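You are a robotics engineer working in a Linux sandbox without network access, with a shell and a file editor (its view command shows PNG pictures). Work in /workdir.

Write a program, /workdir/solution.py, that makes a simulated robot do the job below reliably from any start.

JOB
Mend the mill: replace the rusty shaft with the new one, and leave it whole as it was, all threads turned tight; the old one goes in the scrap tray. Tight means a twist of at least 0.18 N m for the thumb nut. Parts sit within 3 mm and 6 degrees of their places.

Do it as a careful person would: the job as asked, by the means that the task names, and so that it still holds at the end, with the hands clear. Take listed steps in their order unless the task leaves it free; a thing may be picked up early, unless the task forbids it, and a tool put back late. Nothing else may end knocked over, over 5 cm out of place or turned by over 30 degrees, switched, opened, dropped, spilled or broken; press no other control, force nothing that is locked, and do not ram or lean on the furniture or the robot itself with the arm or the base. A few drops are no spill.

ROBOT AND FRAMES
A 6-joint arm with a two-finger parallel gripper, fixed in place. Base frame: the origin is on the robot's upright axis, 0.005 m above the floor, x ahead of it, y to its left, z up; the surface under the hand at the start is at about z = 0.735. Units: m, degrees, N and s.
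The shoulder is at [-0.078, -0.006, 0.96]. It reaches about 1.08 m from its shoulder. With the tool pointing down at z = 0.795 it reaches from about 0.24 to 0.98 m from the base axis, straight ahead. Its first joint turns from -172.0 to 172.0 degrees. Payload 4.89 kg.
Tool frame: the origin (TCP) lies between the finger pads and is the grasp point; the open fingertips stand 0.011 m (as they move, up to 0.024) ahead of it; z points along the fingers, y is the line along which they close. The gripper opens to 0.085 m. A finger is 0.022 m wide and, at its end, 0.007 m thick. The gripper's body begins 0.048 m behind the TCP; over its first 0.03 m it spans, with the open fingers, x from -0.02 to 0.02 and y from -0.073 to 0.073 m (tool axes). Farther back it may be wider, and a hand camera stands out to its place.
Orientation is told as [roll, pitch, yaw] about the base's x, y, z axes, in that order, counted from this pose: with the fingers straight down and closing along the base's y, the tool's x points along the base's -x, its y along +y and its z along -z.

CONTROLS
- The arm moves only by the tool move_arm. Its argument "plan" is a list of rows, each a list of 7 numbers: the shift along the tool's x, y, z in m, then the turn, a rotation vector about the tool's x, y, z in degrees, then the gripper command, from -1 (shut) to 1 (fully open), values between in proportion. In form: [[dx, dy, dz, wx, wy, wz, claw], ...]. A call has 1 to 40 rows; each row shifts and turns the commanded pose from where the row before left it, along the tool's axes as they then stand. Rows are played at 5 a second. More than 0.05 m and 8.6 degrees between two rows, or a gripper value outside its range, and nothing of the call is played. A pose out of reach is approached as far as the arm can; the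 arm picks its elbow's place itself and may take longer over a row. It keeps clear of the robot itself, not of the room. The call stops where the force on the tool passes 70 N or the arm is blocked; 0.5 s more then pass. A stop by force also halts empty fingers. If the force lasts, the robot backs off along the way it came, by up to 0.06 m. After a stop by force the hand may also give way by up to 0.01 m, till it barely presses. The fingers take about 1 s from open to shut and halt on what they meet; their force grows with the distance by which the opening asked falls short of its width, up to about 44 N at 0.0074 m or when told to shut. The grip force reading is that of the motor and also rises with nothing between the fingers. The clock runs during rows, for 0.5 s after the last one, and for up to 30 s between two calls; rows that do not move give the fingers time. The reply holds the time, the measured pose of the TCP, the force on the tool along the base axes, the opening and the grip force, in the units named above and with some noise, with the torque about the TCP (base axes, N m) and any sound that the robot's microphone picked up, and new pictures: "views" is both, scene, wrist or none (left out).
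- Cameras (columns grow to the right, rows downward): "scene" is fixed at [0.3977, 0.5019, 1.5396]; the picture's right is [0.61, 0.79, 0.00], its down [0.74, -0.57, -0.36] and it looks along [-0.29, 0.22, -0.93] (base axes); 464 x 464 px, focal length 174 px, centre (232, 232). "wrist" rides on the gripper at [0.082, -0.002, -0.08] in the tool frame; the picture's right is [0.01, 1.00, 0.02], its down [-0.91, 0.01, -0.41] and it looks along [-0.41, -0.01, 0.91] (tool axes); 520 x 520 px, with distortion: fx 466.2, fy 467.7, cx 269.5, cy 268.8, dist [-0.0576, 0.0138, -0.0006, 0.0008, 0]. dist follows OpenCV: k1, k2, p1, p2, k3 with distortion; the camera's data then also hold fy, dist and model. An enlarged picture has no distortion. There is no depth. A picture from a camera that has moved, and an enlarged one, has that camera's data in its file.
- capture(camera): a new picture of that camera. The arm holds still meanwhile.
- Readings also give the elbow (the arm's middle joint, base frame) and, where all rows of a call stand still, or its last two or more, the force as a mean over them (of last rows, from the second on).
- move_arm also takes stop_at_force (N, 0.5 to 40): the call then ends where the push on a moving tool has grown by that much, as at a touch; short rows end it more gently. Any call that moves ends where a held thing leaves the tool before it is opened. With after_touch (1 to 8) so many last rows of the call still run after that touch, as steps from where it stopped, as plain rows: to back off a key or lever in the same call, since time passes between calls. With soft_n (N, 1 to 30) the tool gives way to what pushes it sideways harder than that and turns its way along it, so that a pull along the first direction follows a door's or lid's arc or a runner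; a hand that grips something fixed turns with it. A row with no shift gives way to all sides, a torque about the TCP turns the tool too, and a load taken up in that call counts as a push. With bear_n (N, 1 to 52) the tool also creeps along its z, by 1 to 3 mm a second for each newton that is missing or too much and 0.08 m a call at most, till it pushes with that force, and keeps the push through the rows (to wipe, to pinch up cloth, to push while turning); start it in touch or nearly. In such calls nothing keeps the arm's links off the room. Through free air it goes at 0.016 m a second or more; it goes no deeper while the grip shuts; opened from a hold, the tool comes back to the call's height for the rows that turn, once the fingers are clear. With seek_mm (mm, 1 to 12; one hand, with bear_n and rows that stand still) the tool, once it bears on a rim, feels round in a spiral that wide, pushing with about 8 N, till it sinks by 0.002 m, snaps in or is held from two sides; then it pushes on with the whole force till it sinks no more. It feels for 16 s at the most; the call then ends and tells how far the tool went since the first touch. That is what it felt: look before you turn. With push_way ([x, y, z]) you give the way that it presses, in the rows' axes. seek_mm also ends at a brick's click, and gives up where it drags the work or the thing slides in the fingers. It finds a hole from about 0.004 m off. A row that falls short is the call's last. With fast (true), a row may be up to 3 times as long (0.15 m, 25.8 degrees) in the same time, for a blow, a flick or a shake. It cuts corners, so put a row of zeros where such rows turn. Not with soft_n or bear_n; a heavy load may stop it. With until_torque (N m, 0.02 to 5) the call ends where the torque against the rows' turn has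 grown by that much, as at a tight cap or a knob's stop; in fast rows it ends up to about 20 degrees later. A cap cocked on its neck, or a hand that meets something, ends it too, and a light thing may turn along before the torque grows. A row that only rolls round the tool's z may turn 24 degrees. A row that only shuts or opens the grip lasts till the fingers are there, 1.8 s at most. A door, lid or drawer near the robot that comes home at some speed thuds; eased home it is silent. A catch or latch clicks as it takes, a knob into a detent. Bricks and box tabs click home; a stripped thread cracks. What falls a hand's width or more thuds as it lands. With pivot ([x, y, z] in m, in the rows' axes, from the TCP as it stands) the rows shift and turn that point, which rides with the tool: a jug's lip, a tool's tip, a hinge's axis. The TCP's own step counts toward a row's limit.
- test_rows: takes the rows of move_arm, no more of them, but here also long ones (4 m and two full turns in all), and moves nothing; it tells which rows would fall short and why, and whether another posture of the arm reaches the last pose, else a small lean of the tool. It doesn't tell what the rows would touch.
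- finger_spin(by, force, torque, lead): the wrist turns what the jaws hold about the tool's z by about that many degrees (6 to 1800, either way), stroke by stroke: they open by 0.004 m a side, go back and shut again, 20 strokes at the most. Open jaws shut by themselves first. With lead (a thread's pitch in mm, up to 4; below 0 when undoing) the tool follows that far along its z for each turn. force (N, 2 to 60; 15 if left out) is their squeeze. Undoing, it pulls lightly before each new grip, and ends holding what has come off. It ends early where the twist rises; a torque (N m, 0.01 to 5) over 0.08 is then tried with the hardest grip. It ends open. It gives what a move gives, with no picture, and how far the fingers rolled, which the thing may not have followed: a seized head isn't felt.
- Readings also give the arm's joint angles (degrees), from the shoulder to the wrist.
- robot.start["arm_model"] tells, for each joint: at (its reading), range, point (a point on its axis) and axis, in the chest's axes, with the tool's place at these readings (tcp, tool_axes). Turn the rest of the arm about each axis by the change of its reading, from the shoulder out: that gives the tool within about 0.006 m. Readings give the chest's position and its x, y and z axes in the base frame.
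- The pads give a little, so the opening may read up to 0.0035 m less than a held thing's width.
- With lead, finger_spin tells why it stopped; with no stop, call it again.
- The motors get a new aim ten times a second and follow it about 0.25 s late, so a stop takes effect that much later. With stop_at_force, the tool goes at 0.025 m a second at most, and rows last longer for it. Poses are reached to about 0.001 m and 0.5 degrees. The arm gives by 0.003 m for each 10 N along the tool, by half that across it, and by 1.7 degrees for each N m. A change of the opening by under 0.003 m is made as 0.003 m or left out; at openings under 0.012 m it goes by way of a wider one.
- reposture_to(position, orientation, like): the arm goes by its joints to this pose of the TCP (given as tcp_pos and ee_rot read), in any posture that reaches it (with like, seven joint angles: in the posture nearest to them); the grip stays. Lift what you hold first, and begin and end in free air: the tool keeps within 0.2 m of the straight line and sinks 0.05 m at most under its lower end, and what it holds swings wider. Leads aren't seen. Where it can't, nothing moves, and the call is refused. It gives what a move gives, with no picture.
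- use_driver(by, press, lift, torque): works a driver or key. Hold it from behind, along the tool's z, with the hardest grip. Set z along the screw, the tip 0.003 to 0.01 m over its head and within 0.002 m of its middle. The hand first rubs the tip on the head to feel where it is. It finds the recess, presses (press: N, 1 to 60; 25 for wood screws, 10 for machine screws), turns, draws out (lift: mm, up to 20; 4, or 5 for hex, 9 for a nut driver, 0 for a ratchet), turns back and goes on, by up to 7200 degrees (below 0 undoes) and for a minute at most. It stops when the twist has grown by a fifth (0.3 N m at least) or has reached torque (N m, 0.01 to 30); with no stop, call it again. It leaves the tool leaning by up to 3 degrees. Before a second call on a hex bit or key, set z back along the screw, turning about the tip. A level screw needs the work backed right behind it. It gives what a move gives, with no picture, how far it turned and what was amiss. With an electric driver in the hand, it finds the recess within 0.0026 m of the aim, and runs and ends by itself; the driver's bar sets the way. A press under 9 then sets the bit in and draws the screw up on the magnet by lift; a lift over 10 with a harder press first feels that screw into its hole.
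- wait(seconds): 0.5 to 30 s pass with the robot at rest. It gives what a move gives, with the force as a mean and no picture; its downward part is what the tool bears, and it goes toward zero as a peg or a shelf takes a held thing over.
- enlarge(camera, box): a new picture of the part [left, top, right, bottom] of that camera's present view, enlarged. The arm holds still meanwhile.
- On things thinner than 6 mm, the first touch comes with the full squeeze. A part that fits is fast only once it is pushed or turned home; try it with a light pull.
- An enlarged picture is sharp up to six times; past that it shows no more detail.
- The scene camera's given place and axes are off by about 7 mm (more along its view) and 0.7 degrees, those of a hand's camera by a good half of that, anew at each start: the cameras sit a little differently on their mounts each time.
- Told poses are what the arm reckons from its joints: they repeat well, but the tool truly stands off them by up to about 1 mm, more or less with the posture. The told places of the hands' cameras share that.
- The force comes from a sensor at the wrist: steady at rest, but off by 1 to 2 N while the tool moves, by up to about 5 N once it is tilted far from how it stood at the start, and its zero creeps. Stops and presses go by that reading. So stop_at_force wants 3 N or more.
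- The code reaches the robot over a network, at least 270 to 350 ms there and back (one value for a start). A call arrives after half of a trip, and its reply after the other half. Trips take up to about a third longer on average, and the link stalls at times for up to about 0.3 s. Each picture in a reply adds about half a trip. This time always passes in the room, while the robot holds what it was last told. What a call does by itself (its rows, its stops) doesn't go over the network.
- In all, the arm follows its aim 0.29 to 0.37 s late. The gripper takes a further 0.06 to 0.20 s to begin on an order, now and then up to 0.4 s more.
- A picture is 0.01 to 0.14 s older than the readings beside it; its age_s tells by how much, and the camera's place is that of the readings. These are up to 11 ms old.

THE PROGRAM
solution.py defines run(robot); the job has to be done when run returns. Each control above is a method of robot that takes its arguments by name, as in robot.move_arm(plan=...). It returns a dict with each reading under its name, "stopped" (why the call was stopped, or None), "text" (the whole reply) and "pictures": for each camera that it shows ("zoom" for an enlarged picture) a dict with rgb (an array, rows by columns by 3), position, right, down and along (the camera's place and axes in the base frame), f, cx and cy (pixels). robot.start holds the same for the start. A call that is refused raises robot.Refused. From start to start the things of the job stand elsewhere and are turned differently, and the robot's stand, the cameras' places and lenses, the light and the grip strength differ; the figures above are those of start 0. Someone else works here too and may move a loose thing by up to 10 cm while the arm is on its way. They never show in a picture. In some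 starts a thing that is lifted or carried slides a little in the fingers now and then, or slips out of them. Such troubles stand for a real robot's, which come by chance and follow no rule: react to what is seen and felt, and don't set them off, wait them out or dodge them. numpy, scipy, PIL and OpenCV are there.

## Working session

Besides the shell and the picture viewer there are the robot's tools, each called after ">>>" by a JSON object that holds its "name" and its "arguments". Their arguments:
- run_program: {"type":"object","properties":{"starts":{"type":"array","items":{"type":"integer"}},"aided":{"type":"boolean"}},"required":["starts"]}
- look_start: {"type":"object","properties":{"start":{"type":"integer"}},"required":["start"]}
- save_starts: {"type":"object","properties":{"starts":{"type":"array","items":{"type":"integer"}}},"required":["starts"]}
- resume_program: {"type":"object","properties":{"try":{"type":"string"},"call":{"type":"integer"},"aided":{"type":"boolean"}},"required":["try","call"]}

Start 0 reads:
time_s: 0.0
tcp_pos: [-0.0983, 0.5918, 1.096]
ee_rot: [0.0, 0.0, 0.0]
wrist_force: [0.1, 0.1, 0.0]
torque: [-0.02, 0.03, 0.0]
gripper_width: 0.0851
grasp_force: 0.1
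joint angles: [92.3, 14.6, 0.0, 80.3, 94.9, 90.0, 92.3]
elbow: [0.0491, 0.107, 1.3711]
chest position: [-0.0, 0.0001, 0.9601]
chest axes: [[1.0, 0.0001, 0.0], [-0.0001, 1.0, 0.0], [0.0, 0.0, 1.0]]
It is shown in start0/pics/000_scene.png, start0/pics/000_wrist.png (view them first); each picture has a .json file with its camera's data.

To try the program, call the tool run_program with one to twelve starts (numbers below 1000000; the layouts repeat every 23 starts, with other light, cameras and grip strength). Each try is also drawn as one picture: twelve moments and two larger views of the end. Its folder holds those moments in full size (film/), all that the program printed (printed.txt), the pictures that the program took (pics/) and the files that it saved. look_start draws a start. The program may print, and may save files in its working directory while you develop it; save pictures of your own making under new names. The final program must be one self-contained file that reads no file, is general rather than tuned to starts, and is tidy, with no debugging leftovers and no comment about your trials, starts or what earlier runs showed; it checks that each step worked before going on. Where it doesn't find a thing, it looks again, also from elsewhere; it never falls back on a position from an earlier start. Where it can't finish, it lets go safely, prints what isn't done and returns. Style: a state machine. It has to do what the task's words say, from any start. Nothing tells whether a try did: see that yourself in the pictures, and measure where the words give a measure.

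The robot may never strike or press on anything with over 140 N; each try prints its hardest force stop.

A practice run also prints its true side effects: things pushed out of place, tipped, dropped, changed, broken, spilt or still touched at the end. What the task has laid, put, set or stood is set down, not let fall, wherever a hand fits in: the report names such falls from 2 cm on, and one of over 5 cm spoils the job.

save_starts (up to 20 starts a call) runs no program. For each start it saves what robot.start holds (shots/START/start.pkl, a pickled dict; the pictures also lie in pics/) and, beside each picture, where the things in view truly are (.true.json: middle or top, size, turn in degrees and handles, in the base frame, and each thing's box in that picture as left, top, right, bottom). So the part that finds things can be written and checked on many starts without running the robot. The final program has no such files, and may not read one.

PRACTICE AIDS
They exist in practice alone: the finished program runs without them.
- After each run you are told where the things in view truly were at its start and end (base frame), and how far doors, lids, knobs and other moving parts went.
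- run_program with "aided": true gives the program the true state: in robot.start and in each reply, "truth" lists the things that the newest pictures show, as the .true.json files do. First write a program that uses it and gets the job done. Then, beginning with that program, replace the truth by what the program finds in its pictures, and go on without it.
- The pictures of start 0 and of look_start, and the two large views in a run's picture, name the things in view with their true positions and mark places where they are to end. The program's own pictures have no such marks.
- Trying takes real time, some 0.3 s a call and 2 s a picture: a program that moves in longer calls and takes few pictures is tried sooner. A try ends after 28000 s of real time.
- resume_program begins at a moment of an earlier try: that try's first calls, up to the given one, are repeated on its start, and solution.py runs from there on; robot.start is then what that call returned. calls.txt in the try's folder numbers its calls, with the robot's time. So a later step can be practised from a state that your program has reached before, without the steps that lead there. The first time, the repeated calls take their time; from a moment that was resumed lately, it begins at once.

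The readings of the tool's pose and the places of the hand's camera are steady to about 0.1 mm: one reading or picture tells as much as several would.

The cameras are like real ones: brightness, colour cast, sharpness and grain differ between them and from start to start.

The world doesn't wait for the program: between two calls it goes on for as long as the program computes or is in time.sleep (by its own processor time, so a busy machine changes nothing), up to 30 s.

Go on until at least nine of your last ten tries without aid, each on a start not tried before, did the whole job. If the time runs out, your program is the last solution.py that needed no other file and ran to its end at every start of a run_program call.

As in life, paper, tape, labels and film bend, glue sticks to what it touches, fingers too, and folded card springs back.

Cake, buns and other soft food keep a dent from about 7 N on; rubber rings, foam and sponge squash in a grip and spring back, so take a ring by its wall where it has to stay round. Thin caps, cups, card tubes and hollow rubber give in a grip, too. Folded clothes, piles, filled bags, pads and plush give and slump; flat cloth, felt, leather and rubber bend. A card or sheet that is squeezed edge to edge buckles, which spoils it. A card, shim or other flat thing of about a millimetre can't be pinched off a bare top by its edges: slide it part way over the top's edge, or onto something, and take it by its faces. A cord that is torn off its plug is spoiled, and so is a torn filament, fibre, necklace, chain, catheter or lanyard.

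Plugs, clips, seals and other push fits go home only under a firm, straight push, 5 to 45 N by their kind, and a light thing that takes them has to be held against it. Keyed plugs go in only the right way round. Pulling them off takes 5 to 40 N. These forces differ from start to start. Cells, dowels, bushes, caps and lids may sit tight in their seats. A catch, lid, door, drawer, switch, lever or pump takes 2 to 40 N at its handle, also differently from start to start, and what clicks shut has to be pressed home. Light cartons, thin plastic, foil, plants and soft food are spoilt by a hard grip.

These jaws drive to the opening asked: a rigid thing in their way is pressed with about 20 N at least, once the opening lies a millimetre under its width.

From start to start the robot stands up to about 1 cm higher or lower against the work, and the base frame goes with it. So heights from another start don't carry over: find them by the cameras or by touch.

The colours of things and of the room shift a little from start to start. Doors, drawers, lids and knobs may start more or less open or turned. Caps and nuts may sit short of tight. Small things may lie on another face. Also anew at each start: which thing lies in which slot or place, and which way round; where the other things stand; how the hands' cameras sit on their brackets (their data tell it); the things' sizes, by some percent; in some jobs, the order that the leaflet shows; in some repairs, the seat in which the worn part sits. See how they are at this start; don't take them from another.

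```bash
cd /workdir && ls -laR . | head -50 && cat start0/pics/*.json
```

```text
.:
total 16
drwxr-xr-x  4 agent agent 4096 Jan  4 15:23 .
drwxr-xr-x 22 root  root  4096 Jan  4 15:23 ..
drwxr-xr-x  2 agent agent 4096 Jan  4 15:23 pics
drwxr-xr-x  3 agent agent 4096 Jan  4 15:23 start0

./pics:
total 8
drwxr-xr-x 2 agent agent 4096 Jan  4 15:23 .
drwxr-xr-x 4 agent agent 4096 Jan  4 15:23 ..

./start0:
total 12
drwxr-xr-x 3 agent agent 4096 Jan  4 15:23 .
drwxr-xr-x 4 agent agent 4096 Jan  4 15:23 ..
drwxr-xr-x 2 agent agent 4096 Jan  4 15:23 pics

./start0/pics:
total 640
drwxr-xr-x 2 agent agent   4096 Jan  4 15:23 .
drwxr-xr-x 3 agent agent   4096 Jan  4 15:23 ..
-rw-r--r-- 1 agent agent    196 Jan  1  1970 000_scene.json
-rw-r--r-- 1 agent agent 327460 Jan  1  1970 000_scene.png
-rw-r--r-- 1 agent agent    279 Jan  1  1970 000_wrist.json
-rw-r--r-- 1 agent agent 310279 Jan  1  1970 000_wrist.png
{"position": [0.3977, 0.5019, 1.5396], "right": [0.6136, 0.7896, 0.0], "down": [0.7354, -0.5715, -0.364], "along": [-0.2874, 0.2234, -0.9314], "f": 173.7, "cx": 232.0, "cy": 232.0, "age_s": 0.082}{"position": [-0.1808, 0.5895, 1.1772], "right": [-0.0068, 0.9998, -0.0181], "down": [0.9107, 0.0137, 0.4128], "along": [0.413, -0.0136, -0.9106], "f": 466.2, "cx": 269.5, "cy": 268.8, "fy": 467.7, "dist": [-0.0576, 0.0138, -0.0006, 0.0008, 0], "model": "radial", "age_s": 0.017}
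```

View /workdir/start0/pics/000_scene.png

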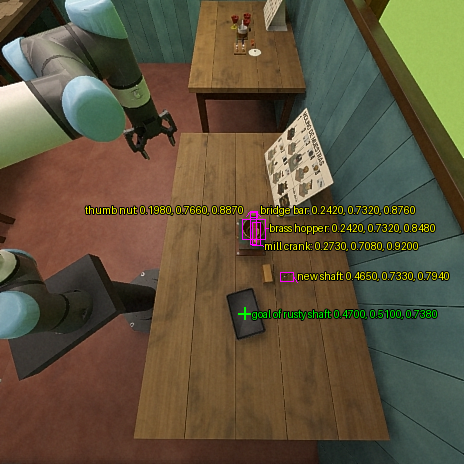

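View /workdir/start0/pics/000_wrist.png

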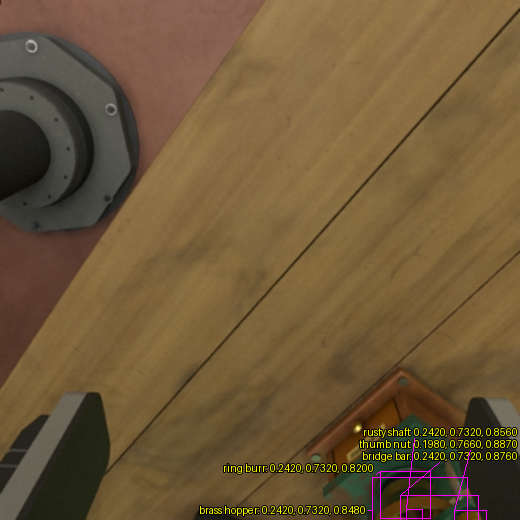

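>>> {"name": "save_starts", "arguments": {"starts": [0,1,2,3,4,5,6,7,8,9,10,11,12,13,14,15,16,17,18,19]}}

```text
shots/0: start.pkl, pics/000_scene.true.json, pics/000_wrist.true.json
shots/1: start.pkl, pics/000_scene.true.json, pics/000_wrist.true.json
shots/2: start.pkl, pics/000_scene.true.json, pics/000_wrist.true.json
shots/3: start.pkl, pics/000_scene.true.json, pics/000_wrist.true.json
shots/4: start.pkl, pics/000_scene.true.json, pics/000_wrist.true.json
shots/5: start.pkl, pics/000_scene.true.json, pics/000_wrist.true.json
shots/6: start.pkl, pics/000_scene.true.json, pics/000_wrist.true.json
shots/7: start.pkl, pics/000_scene.true.json, pics/000_wrist.true.json
shots/8: start.pkl, pics/000_scene.true.json, pics/000_wrist.true.json
shots/9: start.pkl, pics/000_scene.true.json, pics/000_wrist.true.json
shots/10: start.pkl, pics/000_scene.true.json, pics/000_wrist.true.json
shots/11: start.pkl, pics/000_scene.true.json, pics/000_wrist.true.json
shots/12: start.pkl, pics/000_scene.true.json, pics/000_wrist.true.json
shots/13: start.pkl, pics/000_scene.true.json, pics/000_wrist.true.json
shots/14: start.pkl, pics/000_scene.true.json, pics/000_wrist.true.json
shots/15: start.pkl, pics/000_scene.true.json, pics/000_wrist.true.json
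shots/16: start.pkl, pics/000_scene.true.json, pics/000_wrist.true.json
shots/17: start.pkl, pics/000_scene.true.json, pics/000_wrist.true.json
shots/18: start.pkl, pics/000_scene.true.json, pics/000_wrist.true.json
shots/19: start.pkl, pics/000_scene.true.json, pics/000_wrist.true.json
```

>>> {"name": "look_start", "arguments": {"start": 1}}

```text
time_s: 0.0
tcp_pos: [0.3828, 0.2493, 1.1662]
ee_rot: [0.1, -0.2, -0.1]
wrist_force: [0.2, 0.1, 0.2]
torque: [-0.02, 0.03, -0.01]
gripper_width: 0.0852
grasp_force: 0.1
joint angles: [18.5, -14.4, 0.0, 99.1, 84.9, 90.0, 18.6]
elbow: [-0.0431, -0.027, 1.3719]
chest position: [0.0, -0.0001, 0.9599]
chest axes: [[1.0, -0.0002, 0.0], [0.0002, 1.0, 0.0], [0.0, 0.0, 1.0]]
pictures: runs/002_start1/pics/000_scene.png, runs/002_start1/pics/000_wrist.png
```

```bash
cd /workdir && ls shots/0/pics && cat shots/0/pics/000_scene.true.json && echo && cat shots/0/pics/000_wrist.true.json && python3 -c "
import pickle
d=pickle.load(open('shots/0/start.pkl','rb'))
for k,v in d.items():
    if k=='pictures':
        for c,p in v.items():
            print(c,{a:(b if a!='rgb' else b.shape) for a,b in p.items()})
    else: print(k,v)
"; nproc; free -g; python3 -V; pip list 2>/dev/null
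```

```text
000_scene.json
000_scene.png
000_scene.true.json
000_wrist.json
000_wrist.png
000_wrist.true.json
{"time_s": 0.0, "things": [{"name": "new shaft", "centre": [0.465, 0.733, 0.794], "size": [0.037, 0.037, 0.118], "yaw": -84.0, "tilt": 0, "foot_top_z": [0.735, 0.853], "box": [280, 272, 293, 281]}, {"name": "ring burr", "centre": [0.242, 0.732, 0.82], "size": [0.053, 0.053, 0.023], "yaw": -38.0, "tilt": 0, "foot_top_z": [0.809, 0.832]}, {"name": "brass hopper", "centre": [0.242, 0.732, 0.848], "size": [0.09, 0.087, 0.047], "yaw": -38.0, "tilt": 0, "foot_top_z": [0.824, 0.871], "box": [242, 219, 265, 239]}, {"name": "bridge bar", "centre": [0.242, 0.732, 0.876], "size": [0.136, 0.023, 0.009], "yaw": -38.0, "tilt": 0, "foot_top_z": [0.871, 0.88], "box": [250, 212, 256, 244]}, {"name": "mill crank", "centre": [0.273, 0.708, 0.92], "size": [0.095, 0.023, 0.044], "yaw": -38.0, "tilt": 3, "foot_top_z": [0.896, 0.944], "box": [252, 222, 260, 245]}, {"name": "thumb nut", "centre": [0.198, 0.766, 0.887], "size": [0.025, 0.024, 0.014], "yaw": 176.0, "tilt": 0, "foot_top_z": [0.88, 0.894], "box": [250, 211, 257, 217]}, {"name": "rusty shaft", "centre": [0.242, 0.732, 0.856], "size": [0.037, 0.037, 0.118], "yaw": -38.0, "tilt": 1, "foot_top_z": [0.797, 0.915]}, {"name": "scrap tray", "top": [0.47, 0.51, 0.738], "size": [0.154, 0.102], "yaw": -23.0}]}
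{"time_s": 0.0, "things": [{"name": "new shaft", "centre": [0.465, 0.733, 0.794], "size": [0.037, 0.037, 0.118], "yaw": -84.0, "tilt": 0, "foot_top_z": [0.735, 0.853]}, {"name": "ring burr", "centre": [0.242, 0.732, 0.82], "size": [0.053, 0.053, 0.023], "yaw": -38.0, "tilt": 0, "foot_top_z": [0.809, 0.832], "box": [380, 471, 430, 518]}, {"name": "brass hopper", "centre": [0.242, 0.732, 0.848], "size": [0.09, 0.087, 0.047], "yaw": -38.0, "tilt": 0, "foot_top_z": [0.824, 0.871], "box": [372, 477, 467, 543]}, {"name": "bridge bar", "centre": [0.242, 0.732, 0.876], "size": [0.136, 0.023, 0.009], "yaw": -38.0, "tilt": 0, "foot_top_z": [0.871, 0.88], "box": [400, 495, 478, 542]}, {"name": "mill crank", "centre": [0.273, 0.708, 0.92], "size": [0.095, 0.023, 0.044], "yaw": -38.0, "tilt": 3, "foot_top_z": [0.896, 0.944]}, {"name": "thumb nut", "centre": [0.198, 0.766, 0.887], "size": [0.025, 0.024, 0.014], "yaw": 176.0, "tilt": 0, "foot_top_z": [0.88, 0.894], "box": [454, 510, 486, 539]}, {"name": "rusty shaft", "centre": [0.242, 0.732, 0.856], "size": [0.037, 0.037, 0.118], "yaw": -38.0, "tilt": 1, "foot_top_z": [0.797, 0.915], "box": [406, 509, 422, 533]}, {"name": "scrap tray", "top": [0.47, 0.51, 0.738], "size": [0.154, 0.102], "yaw": -23.0}]}stopped None
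text time_s: 0.0
tcp_pos: [-0.0983, 0.5918, 1.096]
ee_rot: [0.0, 0.0, 0.0]
wrist_force: [0.1, 0.1, 0.0]
torque: [-0.02, 0.03, 0.0]
gripper_width: 0.0851
grasp_force: 0.1
joint angles: [92.3, 14.6, 0.0, 80.3, 94.9, 90.0, 92.3]
elbow: [0.0491, 0.107, 1.3711]
chest position: [-0.0, 0.0001, 0.9601]
chest axes: [[1.0, 0.0001, 0.0], [-0.0001, 1.0, 0.0], [0.0, 0.0, 1.0]]
time_s 0.0
tcp_pos [-0.0983, 0.5918, 1.096]
ee_rot [0.0, 0.0, 0.0]
wrist_force [0.1, 0.1, 0.0]
torque [-0.02, 0.03, 0.0]
gripper_width 0.0851
grasp_force 0.1
joint angles [92.3, 14.6, 0.0, 80.3, 94.9, 90.0, 92.3]
elbow [0.0491, 0.107, 1.3711]
chest position [-0.0, 0.0001, 0.9601]
chest axes [[1.0, 0.0001, 0.0], [-0.0001, 1.0, 0.0], [0.0, 0.0, 1.0]]
scene {'position': array([0.3977, 0.5019, 1.5396]), 'right': array([0.6136, 0.7896, 0.    ]), 'down': array([ 0.7354, -0.5715, -0.364 ]), 'along': array([-0.2874,  0.2234, -0.9314]), 'f': 173.7, 'cx': 232.0, 'cy': 232.0, 'age_s': 0.082, 'rgb': (464, 464, 3)}
wrist {'position': array([-0.1808,  0.5895,  1.1772]), 'right': array([-0.0068,  0.9998, -0.0181]), 'down': array([0.9107, 0.0137, 0.4128]), 'along': array([ 0.413 , -0.0136, -0.9106]), 'f': 466.2, 'cx': 269.5, 'cy': 268.8, 'fy': 467.7, 'dist': array([-0.0576,  0.0138, -0.0006,  0.0008,  0.    ]), 'model': 'radial', 'age_s': 0.017, 'rgb': (520, 520, 3)}
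arm_model {'at': [92.34, 14.59, 0.0, 80.27, 94.88, 90.04, 92.3], 'range': [[-170.0, 170.0], [-95.0, 112.0], [0.0, 0.0], [2.0, 164.0], [-66.0, 273.0], [-170.0, 170.0], [-175.0, 175.0]], 'point': [[0.06, 0.0, 0.0], [-0.0779, -0.0056, 0.0], [-0.0779, -0.0056, 0.0], [0.0486, 0.1067, 0.4113], [0.0327, 0.4969, 0.3781], [-0.0942, 0.4917, 0.3781], [-0.0983, 0.5917, 0.2782]], 'axis': [[0.0, 0.0, 1.0], [-0.9992, -0.0409, 0.0], [0.0, 0.0, 0.0], [-0.9992, -0.0409, 0.0], [0.9992, 0.0409, 0.0], [0.0409, -0.9992, -0.0004], [0.0006, 0.0005, -1.0]], 'slides': [False, False, False, False, False, False, False], 'tcp': [-0.0982, 0.5918, 0.1361], 'tool_axes': [[-1.0, -0.0007, -0.0006], [-0.0007, 1.0, 0.0005], [0.0006, 0.0005, -1.0]]}
2
               total        used        free      shared  buff/cache   available
Mem:               3           0           3           0           0           3
Swap:              0           0           0
Python 3.13.15
```

View /workdir/runs/002_start1/pics/000_scene.png

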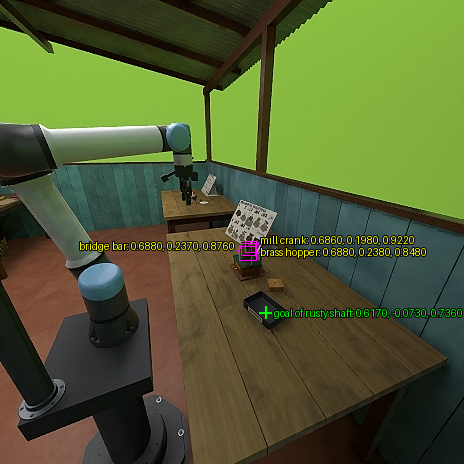

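View /workdir/runs/002_start1/pics/000_wrist.png

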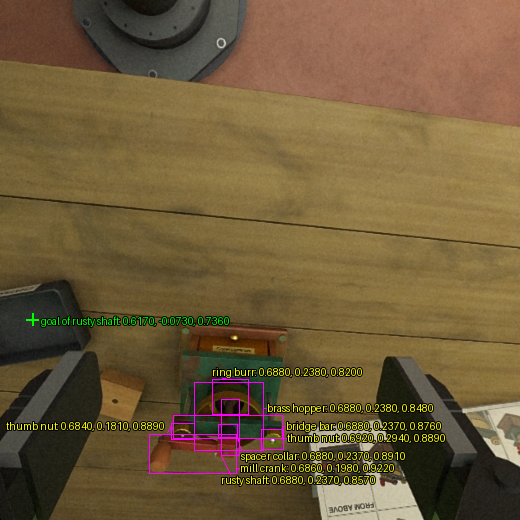

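```bash
cd /workdir && cat > /tmp/a.py <<'E'
import json,pickle,numpy as np
from PIL import Image
for s in range(20):
    d=pickle.load(open(f'shots/{s}/start.pkl','rb'))
    t=json.load(open(f'shots/{s}/pics/000_scene.true.json'))
    p=d['pictures']['scene']
    print(s,d['tcp_pos'],d['ee_rot'],d['joint angles'],'cam',p['position'],p['along'],p['f'],p['rgb'].shape, d['pictures']['wrist']['f'],d['pictures']['wrist']['rgb'].shape, d['chest position'])
    for th in t['things']:
        print('   ',th['name'],th.get('centre',th.get('top')),th['size'],th['yaw'],th.get('tilt'),th.get('foot_top_z'))
for c in ['scene','wrist']:
    W=Image.new('RGB',(5*400,4*400))
    for s in range(20):
        d=pickle.load(open(f'shots/{s}/start.pkl','rb'))
        W.paste(Image.fromarray(d['pictures'][c]['rgb']).resize((400,400)),((s%5)*400,(s//5)*400))
    W.save(f'/tmp/all_{c}.png')
E
python3 /tmp/a.py; python3 -c "import cv2,scipy,numpy;print(cv2.__version__,scipy.__version__,numpy.__version__)"; python3 -c "import torch"; python3 -c "import matplotlib"; python3 -c "import sklearn"; which gcc g++
```

```text
0 [-0.0983, 0.5918, 1.096] [0.0, 0.0, 0.0] [92.3, 14.6, 0.0, 80.3, 94.9, 90.0, 92.3] cam [0.3977 0.5019 1.5396] [-0.2874  0.2234 -0.9314] 173.7 (464, 464, 3) 466.2 (520, 520, 3) [-0.0, 0.0001, 0.9601]
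    new shaft [0.465, 0.733, 0.794] [0.037, 0.037, 0.118] -84.0 0 [0.735, 0.853]
    ring burr [0.242, 0.732, 0.82] [0.053, 0.053, 0.023] -38.0 0 [0.809, 0.832]
    brass hopper [0.242, 0.732, 0.848] [0.09, 0.087, 0.047] -38.0 0 [0.824, 0.871]
    bridge bar [0.242, 0.732, 0.876] [0.136, 0.023, 0.009] -38.0 0 [0.871, 0.88]
    mill crank [0.273, 0.708, 0.92] [0.095, 0.023, 0.044] -38.0 3 [0.896, 0.944]
    thumb nut [0.198, 0.766, 0.887] [0.025, 0.024, 0.014] 176.0 0 [0.88, 0.894]
    rusty shaft [0.242, 0.732, 0.856] [0.037, 0.037, 0.118] -38.0 1 [0.797, 0.915]
    scrap tray [0.47, 0.51, 0.738] [0.154, 0.102] -23.0 None None
1 [0.3828, 0.2493, 1.1662] [0.1, -0.2, -0.1] [18.5, -14.4, 0.0, 99.1, 84.9, 90.0, 18.6] cam [ 0.2229 -0.6431  1.3832] [ 0.3578  0.8528 -0.3804] 204.7 (464, 464, 3) 374.3 (520, 520, 3) [0.0, -0.0001, 0.9599]
    ring burr [0.688, 0.238, 0.82] [0.054, 0.054, 0.024] -94.0 0 [0.808, 0.832]
    brass hopper [0.688, 0.238, 0.848] [0.091, 0.089, 0.048] -94.0 0 [0.824, 0.872]
    bridge bar [0.688, 0.237, 0.876] [0.139, 0.024, 0.009] -94.0 0 [0.872, 0.881]
    spacer collar [0.688, 0.237, 0.891] [0.022, 0.022, 0.02] -94.0 2 [0.881, 0.901]
    mill crank [0.686, 0.198, 0.922] [0.097, 0.024, 0.045] -94.0 3 [0.897, 0.946]
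    thumb nut [0.692, 0.294, 0.889] [0.025, 0.024, 0.014] -138.0 0 [0.882, 0.896]
    thumb nut [0.684, 0.181, 0.889] [0.025, 0.024, 0.014] 134.0 0 [0.882, 0.896]
    rusty shaft [0.688, 0.237, 0.857] [0.038, 0.038, 0.12] -94.0 1 [0.796, 0.917]
    scrap tray [0.617, -0.073, 0.736] [0.15, 0.096] -77.0 None None
2 [0.1016, 0.5307, 1.1682] [0.0, 0.0, -0.1] [70.9, 3.2, 0.0, 83.0, 86.2, 90.0, 71.0] cam [0.3979 0.6475 1.551 ] [-0.2671 -0.3146 -0.9109] 222.9 (464, 464, 3) 457.7 (520, 520, 3) [0.0002, 0.0001, 0.96]
    new shaft [0.435, 0.634, 0.805] [0.036, 0.036, 0.115] -66.0 0 [0.748, 0.863]
    ring burr [0.339, 0.707, 0.831] [0.051, 0.051, 0.023] -44.0 0 [0.82, 0.843]
    brass hopper [0.339, 0.707, 0.858] [0.087, 0.085, 0.046] -44.0 0 [0.835, 0.881]
    bridge bar [0.339, 0.707, 0.885] [0.133, 0.023, 0.009] -44.0 0 [0.88, 0.889]
    mill crank [0.366, 0.681, 0.928] [0.093, 0.023, 0.043] -44.0 2 [0.905, 0.952]
    thumb nut [0.301, 0.745, 0.896] [0.024, 0.023, 0.013] -44.0 0 [0.889, 0.902]
    thumb nut [0.378, 0.669, 0.897] [0.024, 0.023, 0.013] -22.0 0 [0.89, 0.903]
    rusty shaft [0.339, 0.707, 0.866] [0.036, 0.036, 0.115] -44.0 1 [0.808, 0.924]
    scrap tray [0.561, 0.429, 0.751] [0.146, 0.094] -43.0 None None
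3 [0.5186, 0.1878, 1.1424] [0.0, 0.0, 0.0] [6.6, -2.0, 0.0, 92.1, 90.1, 90.0, 6.6] cam [ 0.399  -0.6433  1.3841] [-0.1152  0.8304 -0.5451] 228.5 (464, 464, 3) 392.5 (520, 520, 3) [0.0001, 0.0001, 0.9601]
    new shaft [0.645, 0.618, 0.795] [0.036, 0.036, 0.116] -150.0 0 [0.737, 0.853]
    brass hopper [0.391, 0.717, 0.848] [0.088, 0.086, 0.046] -38.0 0 [0.825, 0.871]
    bridge bar [0.391, 0.717, 0.876] [0.134, 0.023, 0.009] -38.0 0 [0.871, 0.88]
    mill crank [0.421, 0.693, 0.92] [0.094, 0.023, 0.043] -38.0 3 [0.896, 0.943]
    scrap tray [0.622, 0.459, 0.74] [0.165, 0.101] -30.0 None None
4 [0.5298, 0.32, 1.0705] [0.1, 0.1, 0.1] [20.6, 9.0, 0.0, 90.9, 99.9, 89.9, 20.5] cam [0.4024 0.6485 1.551 ] [ 0.2886 -0.1854 -0.9393] 185.5 (464, 464, 3) 465.5 (520, 520, 3) [-0.0, 0.0001, 0.9599]
    new shaft [0.442, 0.497, 0.805] [0.037, 0.037, 0.117] 130.0 0 [0.747, 0.864]
    brass hopper [0.451, 0.616, 0.859] [0.089, 0.087, 0.046] -49.0 0 [0.835, 0.882]
    bridge bar [0.451, 0.616, 0.886] [0.135, 0.023, 0.009] -49.0 0 [0.882, 0.891]
    mill crank [0.476, 0.587, 0.93] [0.095, 0.023, 0.043] -49.0 2 [0.907, 0.954]
    thumb nut [0.415, 0.658, 0.897] [0.025, 0.023, 0.014] -49.0 0 [0.89, 0.904]
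    scrap tray [0.612, 0.347, 0.75] [0.147, 0.093] -31.0 None None
    scrap tray [0.612, 0.347, 0.764] [0.16, 0.106, 0.034] -31.0 0 [0.747, 0.781]
    wooden block [0.681, 0.476, 0.761] [0.068, 0.068, 0.029] -26.0 0 [0.747, 0.776]
5 [0.0493, 0.508, 1.1523] [0.0, 0.0, 0.0] [75.9, -0.3, 0.0, 88.9, 88.7, 90.0, 75.9] cam [0.3964 0.6465 1.3822] [-0.4424 -0.4325 -0.7856] 163.9 (464, 464, 3) 472.5 (520, 520, 3) [-0.0001, 0.0001, 0.96]
    new shaft [0.399, 0.606, 0.795] [0.038, 0.038, 0.121] -53.0 0 [0.734, 0.855]
    ring burr [0.268, 0.738, 0.822] [0.054, 0.054, 0.024] -42.0 0 [0.81, 0.834]
    brass hopper [0.268, 0.738, 0.85] [0.092, 0.09, 0.048] -42.0 0 [0.826, 0.874]
    bridge bar [0.268, 0.738, 0.879] [0.14, 0.024, 0.009] -42.0 0 [0.874, 0.883]
    spacer collar [0.268, 0.738, 0.894] [0.022, 0.022, 0.02] -42.0 2 [0.883, 0.904]
    mill crank [0.297, 0.712, 0.925] [0.098, 0.024, 0.045] -42.0 2 [0.9, 0.949]
    thumb nut [0.225, 0.776, 0.89] [0.026, 0.024, 0.014] -42.0 0 [0.883, 0.897]
    rusty shaft [0.268, 0.738, 0.859] [0.038, 0.038, 0.121] -42.0 1 [0.798, 0.92]
    scrap tray [0.49, 0.472, 0.738] [0.144, 0.103] -23.0 None None
6 [0.545, 0.2585, 1.1264] [0.0, 0.0, 0.0] [13.9, 5.6, 0.0, 86.5, 92.1, 90.0, 13.9] cam [ 0.4016 -0.6435  1.3772] [ 0.1932  0.7978 -0.5711] 190.8 (464, 464, 3) 467.4 (520, 520, 3) [-0.0, 0.0001, 0.96]
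    new shaft [0.595, 0.492, 0.789] [0.036, 0.036, 0.115] 126.0 0 [0.731, 0.846]
    brass hopper [0.416, 0.572, 0.841] [0.087, 0.085, 0.046] -49.0 0 [0.818, 0.864]
    bridge bar [0.416, 0.572, 0.868] [0.133, 0.023, 0.009] -49.0 0 [0.864, 0.873]
    mill crank [0.441, 0.544, 0.912] [0.093, 0.023, 0.043] -49.0 3 [0.888, 0.935]
    scrap tray [0.612, 0.292, 0.734] [0.154, 0.099] -49.0 None None
    scrap tray [0.612, 0.292, 0.748] [0.168, 0.114, 0.035] -49.0 0 [0.731, 0.766]
    wooden block [0.528, 0.487, 0.745] [0.066, 0.066, 0.028] -56.0 0 [0.731, 0.76]
7 [0.5167, 0.3522, 1.12] [0.0, 0.0, 0.0] [24.2, 9.4, 0.0, 83.1, 92.5, 90.0, 24.2] cam [0.0546 0.4996 1.5548] [ 0.5637 -0.047  -0.8246] 220.9 (464, 464, 3) 424.2 (520, 520, 3) [0.0001, 0.0, 0.96]
    new shaft [0.556, 0.577, 0.808] [0.038, 0.038, 0.119] -158.0 0 [0.748, 0.868]
    ring burr [0.481, 0.671, 0.835] [0.053, 0.053, 0.024] -48.0 0 [0.823, 0.847]
    brass hopper [0.481, 0.671, 0.863] [0.091, 0.089, 0.047] -48.0 0 [0.839, 0.886]
    bridge bar [0.481, 0.671, 0.891] [0.138, 0.024, 0.009] -48.0 0 [0.886, 0.895]
    mill crank [0.507, 0.642, 0.936] [0.097, 0.024, 0.044] -48.0 3 [0.912, 0.96]
    thumb nut [0.443, 0.713, 0.904] [0.025, 0.024, 0.014] -77.0 0 [0.897, 0.911]
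    rusty shaft [0.481, 0.671, 0.871] [0.038, 0.038, 0.119] -48.0 1 [0.811, 0.931]
    scrap tray [0.676, 0.387, 0.752] [0.16, 0.102] -51.0 None None
    scrap tray [0.676, 0.387, 0.765] [0.174, 0.117, 0.033] -51.0 0 [0.748, 0.781]
8 [0.0078, 0.5604, 1.0904] [0.0, 0.0, 0.0] [81.5, 7.8, 0.0, 89.4, 97.2, 90.0, 81.6] cam [ 0.2214 -0.4923  1.3845] [ 0.174   0.9426 -0.2851] 201.6 (464, 464, 3) 481.7 (520, 520, 3) [-0.0, -0.0001, 0.9599]
    new shaft [0.369, 0.56, 0.793] [0.038, 0.038, 0.12] 52.0 0 [0.733, 0.853]
    ring burr [0.381, 0.74, 0.82] [0.053, 0.053, 0.024] -42.0 0 [0.809, 0.832]
    brass hopper [0.381, 0.74, 0.848] [0.091, 0.089, 0.048] -42.0 0 [0.824, 0.872]
    bridge bar [0.381, 0.74, 0.876] [0.139, 0.024, 0.009] -42.0 0 [0.872, 0.881]
    mill crank [0.41, 0.714, 0.922] [0.097, 0.024, 0.045] -42.0 3 [0.897, 0.946]
    scrap tray [0.584, 0.474, 0.737] [0.168, 0.099] -50.0 None None
9 [0.53, 0.1827, 1.0824] [0.1, 0.0, 0.0] [5.8, -0.2, 0.0, 99.0, 98.9, 89.9, 5.8] cam [ 0.0529 -0.4926  1.5523] [ 0.3588  0.9079 -0.2169] 199.7 (464, 464, 3) 459.2 (520, 520, 3) [-0.0, -0.0001, 0.96]
    new shaft [0.429, 0.627, 0.8] [0.038, 0.038, 0.121] -117.0 0 [0.74, 0.861]
    brass hopper [0.35, 0.762, 0.856] [0.092, 0.09, 0.048] -44.0 0 [0.832, 0.88]
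    bridge bar [0.35, 0.762, 0.884] [0.14, 0.024, 0.009] -44.0 0 [0.88, 0.889]
    mill crank [0.378, 0.734, 0.93] [0.098, 0.024, 0.045] -44.0 3 [0.905, 0.955]
    scrap tray [0.582, 0.49, 0.744] [0.162, 0.092] -52.0 None None
10 [0.3471, 0.5105, 1.1056] [0.1, 0.0, -0.1] [47.4, 10.7, 0.0, 83.7, 94.5, 90.0, 47.5] cam [ 0.0498 -0.6427  1.5387] [-0.0314  0.8873 -0.4602] 189.9 (464, 464, 3) 397.5 (520, 520, 3) [-0.0001, -0.0002, 0.96]
    new shaft [0.598, 0.655, 0.791] [0.036, 0.036, 0.114] 29.0 0 [0.734, 0.848]
    ring burr [0.382, 0.662, 0.817] [0.051, 0.051, 0.023] -40.0 0 [0.805, 0.828]
    brass hopper [0.382, 0.662, 0.843] [0.086, 0.084, 0.045] -40.0 1 [0.82, 0.866]
    bridge bar [0.382, 0.662, 0.87] [0.132, 0.023, 0.008] -40.0 1 [0.865, 0.875]
    spacer collar [0.382, 0.662, 0.884] [0.021, 0.021, 0.019] -40.0 1 [0.874, 0.893]
    mill crank [0.41, 0.639, 0.913] [0.092, 0.023, 0.042] -40.0 2 [0.891, 0.936]
    thumb nut [0.341, 0.696, 0.88] [0.024, 0.023, 0.013] -40.0 0 [0.873, 0.886]
    thumb nut [0.423, 0.627, 0.882] [0.024, 0.023, 0.013] 119.0 0 [0.875, 0.888]
    rusty shaft [0.382, 0.662, 0.852] [0.036, 0.036, 0.114] -40.0 0 [0.795, 0.909]
    scrap tray [0.613, 0.396, 0.737] [0.167, 0.097] -25.0 None None
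    grounds box [0.374, 0.652, 0.767] [0.098, 0.1, 0.043] -40.0 0 [0.745, 0.788]
    wooden block [0.551, 0.576, 0.748] [0.066, 0.066, 0.028] -22.0 0 [0.734, 0.762]
11 [0.1928, 0.5043, 1.098] [0.0, 0.0, 0.0] [60.4, 1.9, 0.0, 94.6, 96.6, 90.0, 60.4] cam [0.399  0.6487 1.5448] [-0.1287 -0.1577 -0.9791] 226.9 (464, 464, 3) 477.6 (520, 520, 3) [-0.0001, 0.0002, 0.9599]
    new shaft [0.38, 0.747, 0.8] [0.036, 0.036, 0.115] -108.0 0 [0.742, 0.857]
    ring burr [0.376, 0.621, 0.826] [0.051, 0.051, 0.023] -51.0 0 [0.814, 0.837]
    brass hopper [0.376, 0.621, 0.852] [0.087, 0.085, 0.046] -51.0 0 [0.829, 0.875]
    bridge bar [0.376, 0.621, 0.879] [0.133, 0.023, 0.009] -51.0 0 [0.875, 0.883]
    spacer collar [0.376, 0.62, 0.893] [0.021, 0.021, 0.019] -51.0 2 [0.883, 0.903]
    mill crank [0.399, 0.591, 0.923] [0.093, 0.023, 0.043] -51.0 3 [0.899, 0.946]
    thumb nut [0.342, 0.663, 0.891] [0.024, 0.023, 0.013] 35.0 0 [0.885, 0.898]
    thumb nut [0.41, 0.579, 0.892] [0.024, 0.023, 0.013] -125.0 0 [0.885, 0.898]
    rusty shaft [0.376, 0.62, 0.86] [0.036, 0.036, 0.115] -51.0 1 [0.803, 0.918]
    scrap tray [0.53, 0.342, 0.746] [0.154, 0.09] -41.0 None None
    grounds box [0.365, 0.613, 0.775] [0.099, 0.101, 0.044] -51.0 0 [0.754, 0.797]
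12 [0.2388, 0.4788, 1.056] [0.0, 0.1, 0.0] [54.3, 1.5, 0.0, 101.3, 102.8, 89.9, 54.3] cam [ 0.2232 -0.4927  1.388 ] [ 0.3881  0.8938 -0.2248] 233.6 (464, 464, 3) 417.1 (520, 520, 3) [0.0001, -0.0, 0.96]
    new shaft [0.66, 0.736, 0.796] [0.037, 0.037, 0.118] 156.0 0 [0.737, 0.855]
    ring burr [0.541, 0.692, 0.823] [0.053, 0.053, 0.023] -51.0 0 [0.811, 0.835]
    brass hopper [0.541, 0.692, 0.85] [0.09, 0.087, 0.047] -51.0 0 [0.827, 0.874]
    bridge bar [0.541, 0.692, 0.878] [0.136, 0.023, 0.009] -51.0 0 [0.874, 0.882]
    spacer collar [0.541, 0.692, 0.893] [0.021, 0.021, 0.019] -51.0 2 [0.882, 0.903]
    mill crank [0.565, 0.662, 0.923] [0.095, 0.023, 0.044] -51.0 2 [0.899, 0.947]
    thumb nut [0.576, 0.649, 0.89] [0.025, 0.024, 0.014] -38.0 0 [0.883, 0.897]
    rusty shaft [0.541, 0.692, 0.859] [0.037, 0.037, 0.118] -51.0 1 [0.8, 0.918]
    scrap tray [0.739, 0.405, 0.741] [0.16, 0.101] -43.0 None None
13 [0.6027, 0.2043, 1.071] [-0.1, 0.1, 0.4] [7.3, 10.6, 0.0, 88.9, 99.4, 90.1, 6.9] cam [0.4013 0.4985 1.5437] [ 0.1594 -0.1861 -0.9695] 193.3 (464, 464, 3) 454.8 (520, 520, 3) [0.0001, -0.0, 0.96]
    new shaft [0.367, 0.702, 0.8] [0.035, 0.035, 0.113] 6.0 0 [0.744, 0.857]
    brass hopper [0.309, 0.636, 0.852] [0.086, 0.084, 0.045] -44.0 0 [0.83, 0.875]
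    bridge bar [0.309, 0.636, 0.879] [0.13, 0.022, 0.008] -44.0 0 [0.875, 0.883]
    mill crank [0.335, 0.61, 0.921] [0.091, 0.022, 0.042] -44.0 3 [0.898, 0.944]
    thumb nut [0.271, 0.673, 0.89] [0.024, 0.023, 0.013] 103.0 0 [0.883, 0.896]
    scrap tray [0.517, 0.392, 0.747] [0.147, 0.095] -34.0 None None
    scrap tray [0.517, 0.392, 0.76] [0.16, 0.109, 0.033] -34.0 0 [0.744, 0.777]
14 [0.5412, 0.1386, 1.1499] [0.1, 0.0, 0.0] [0.5, -1.3, 0.0, 90.3, 89.0, 89.9, 0.5] cam [ 0.2219 -0.4929  1.3902] [ 0.2371  0.8707 -0.4309] 227.9 (464, 464, 3) 378.1 (520, 520, 3) [0.0001, -0.0002, 0.96]
    new shaft [0.593, 0.546, 0.803] [0.035, 0.035, 0.113] -161.0 0 [0.746, 0.859]
    brass hopper [0.462, 0.582, 0.854] [0.086, 0.084, 0.045] -50.0 0 [0.832, 0.877]
    bridge bar [0.462, 0.582, 0.881] [0.13, 0.022, 0.008] -50.0 0 [0.877, 0.885]
    mill crank [0.486, 0.553, 0.924] [0.091, 0.022, 0.042] -50.0 2 [0.901, 0.946]
    scrap tray [0.624, 0.31, 0.75] [0.162, 0.097] -46.0 None None
    scrap tray [0.624, 0.31, 0.764] [0.177, 0.111, 0.034] -46.0 0 [0.746, 0.781]
15 [0.5389, 0.2632, 1.1489] [0.0, -0.1, 0.2] [14.6, 5.0, 0.0, 83.9, 89.1, 90.0, 14.4] cam [ 0.3992 -0.4924  1.397 ] [-0.0992  0.9345 -0.3418] 179.4 (464, 464, 3) 471.4 (520, 520, 3) [0.0, -0.0, 0.96]
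    new shaft [0.626, 0.661, 0.806] [0.036, 0.036, 0.115] -23.0 0 [0.749, 0.864]
    brass hopper [0.449, 0.701, 0.859] [0.088, 0.085, 0.046] -42.0 0 [0.836, 0.882]
    bridge bar [0.449, 0.701, 0.886] [0.133, 0.023, 0.009] -42.0 0 [0.882, 0.891]
    mill crank [0.476, 0.676, 0.93] [0.093, 0.023, 0.043] -42.0 2 [0.907, 0.953]
    scrap tray [0.655, 0.421, 0.752] [0.166, 0.092] -30.0 None None
    scrap tray [0.655, 0.421, 0.765] [0.181, 0.105, 0.033] -30.0 0 [0.749, 0.782]
16 [0.2733, 0.4472, 1.1148] [0.0, 0.0, 0.0] [48.8, -1.8, 0.0, 95.9, 94.0, 90.0, 48.8] cam [ 0.052  -0.6441  1.5518] [ 0.2452  0.7215 -0.6475] 206.3 (464, 464, 3) 483.4 (520, 520, 3) [-0.0, 0.0, 0.96]
    new shaft [0.6, 0.604, 0.804] [0.036, 0.036, 0.115] -128.0 0 [0.746, 0.861]
    ring burr [0.421, 0.584, 0.83] [0.051, 0.051, 0.023] -45.0 0 [0.819, 0.841]
    brass hopper [0.421, 0.584, 0.857] [0.087, 0.085, 0.046] -45.0 0 [0.834, 0.879]
    bridge bar [0.421, 0.584, 0.884] [0.133, 0.023, 0.009] -45.0 0 [0.879, 0.888]
    spacer collar [0.421, 0.583, 0.898] [0.021, 0.021, 0.019] -45.0 2 [0.888, 0.907]
    mill crank [0.448, 0.557, 0.927] [0.093, 0.023, 0.043] -45.0 3 [0.903, 0.95]
    thumb nut [0.382, 0.622, 0.896] [0.024, 0.023, 0.013] 75.0 0 [0.889, 0.902]
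    thumb nut [0.459, 0.546, 0.896] [0.024, 0.023, 0.013] 178.0 0 [0.889, 0.903]
    rusty shaft [0.421, 0.583, 0.865] [0.036, 0.036, 0.115] -45.0 1 [0.807, 0.922]
    scrap tray [0.633, 0.301, 0.75] [0.162, 0.103] -65.0 None None
    grounds box [0.411, 0.575, 0.78] [0.099, 0.101, 0.044] -45.0 0 [0.758, 0.802]
17 [0.4685, 0.3525, 1.1004] [0.0, 0.0, 0.0] [26.4, 4.4, 0.0, 91.6, 96.1, 90.0, 26.4] cam [0.0554 0.4997 1.3892] [ 0.6559 -0.0378 -0.7539] 217.0 (464, 464, 3) 473.1 (520, 520, 3) [-0.0, -0.0003, 0.9601]
    new shaft [0.664, 0.62, 0.804] [0.036, 0.036, 0.113] 113.0 0 [0.748, 0.861]
    ring burr [0.424, 0.711, 0.83] [0.05, 0.05, 0.022] -48.0 0 [0.819, 0.841]
    brass hopper [0.423, 0.711, 0.856] [0.086, 0.084, 0.045] -48.0 1 [0.833, 0.88]
    bridge bar [0.423, 0.711, 0.883] [0.131, 0.022, 0.008] -48.0 1 [0.878, 0.889]
    spacer collar [0.423, 0.711, 0.897] [0.021, 0.021, 0.019] -48.0 1 [0.887, 0.906]
    mill crank [0.448, 0.684, 0.926] [0.092, 0.022, 0.042] -48.0 2 [0.904, 0.949]
    thumb nut [0.388, 0.751, 0.893] [0.024, 0.023, 0.013] -48.0 0 [0.886, 0.9]
    thumb nut [0.459, 0.671, 0.895] [0.024, 0.023, 0.013] 153.0 0 [0.888, 0.901]
    rusty shaft [0.423, 0.711, 0.864] [0.036, 0.036, 0.113] -48.0 0 [0.808, 0.921]
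    scrap tray [0.629, 0.426, 0.751] [0.157, 0.095] -32.0 None None
    scrap tray [0.629, 0.426, 0.766] [0.171, 0.109, 0.037] -32.0 0 [0.748, 0.784]
    wooden block [0.547, 0.618, 0.762] [0.065, 0.065, 0.028] -58.0 0 [0.748, 0.776]
18 [-0.0812, 0.5545, 1.1037] [-0.1, 0.0, 0.0] [90.7, 8.9, 0.0, 86.1, 94.9, 90.0, 90.7] cam [0.2181 0.6466 1.545 ] [-0.1675 -0.298  -0.9397] 232.1 (464, 464, 3) 464.4 (520, 520, 3) [-0.0001, 0.0, 0.9599]
    new shaft [0.502, 0.53, 0.802] [0.036, 0.036, 0.115] 70.0 0 [0.745, 0.86]
    brass hopper [0.369, 0.575, 0.855] [0.087, 0.085, 0.046] -46.0 0 [0.832, 0.878]
    bridge bar [0.369, 0.575, 0.882] [0.133, 0.023, 0.009] -46.0 0 [0.878, 0.887]
    mill crank [0.395, 0.548, 0.926] [0.093, 0.023, 0.043] -46.0 2 [0.902, 0.949]
    thumb nut [0.331, 0.614, 0.893] [0.024, 0.023, 0.013] -46.0 0 [0.886, 0.9]
    scrap tray [0.58, 0.32, 0.749] [0.167, 0.09] -65.0 None None
19 [0.4685, 0.295, 1.1163] [0.0, -0.1, 0.0] [20.4, -0.8, 0.0, 94.7, 94.0, 90.0, 20.4] cam [0.2242 0.4987 1.3821] [ 0.5114 -0.1587 -0.8446] 193.7 (464, 464, 3) 376.9 (520, 520, 3) [-0.0001, -0.0001, 0.96]
    new shaft [0.395, 0.848, 0.802] [0.035, 0.035, 0.112] 29.0 0 [0.746, 0.858]
    ring burr [0.344, 0.743, 0.828] [0.05, 0.05, 0.022] -43.0 0 [0.817, 0.839]
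    brass hopper [0.344, 0.743, 0.854] [0.085, 0.083, 0.044] -43.0 0 [0.831, 0.876]
    bridge bar [0.345, 0.743, 0.88] [0.129, 0.022, 0.008] -43.0 0 [0.876, 0.884]
    spacer collar [0.345, 0.743, 0.894] [0.02, 0.02, 0.018] -43.0 2 [0.884, 0.903]
    mill crank [0.372, 0.718, 0.922] [0.091, 0.022, 0.042] -43.0 3 [0.899, 0.945]
    thumb nut [0.306, 0.779, 0.891] [0.024, 0.022, 0.013] -41.0 0 [0.885, 0.898]
    thumb nut [0.383, 0.707, 0.892] [0.024, 0.022, 0.013] -100.0 0 [0.886, 0.899]
    rusty shaft [0.345, 0.743, 0.862] [0.035, 0.035, 0.112] -43.0 1 [0.806, 0.918]
    scrap tray [0.547, 0.487, 0.75] [0.147, 0.096] -46.0 None None
    scrap tray [0.547, 0.487, 0.763] [0.161, 0.11, 0.033] -46.0 0 [0.746, 0.779]
4.12.0 1.16.1 2.3.5Traceback (most recent call last):
  File "<string>", line 1, in <module>
    import torch
ModuleNotFoundError: No module named 'torch'
Traceback (most recent call last):
  File "<string>", line 1, in <module>
    import matplotlib
ModuleNotFoundError: No module named 'matplotlib'
Traceback (most recent call last):
  File "<string>", line 1, in <module>
    import sklearn
ModuleNotFoundError: No module named 'sklearn'
which: no gcc in (/usr/local/sbin:/usr/local/bin:/usr/sbin:/usr/bin:/sbin:/bin)
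which: no g++ in (/usr/local/sbin:/usr/local/bin:/usr/sbin:/usr/bin:/sbin:/bin)
```

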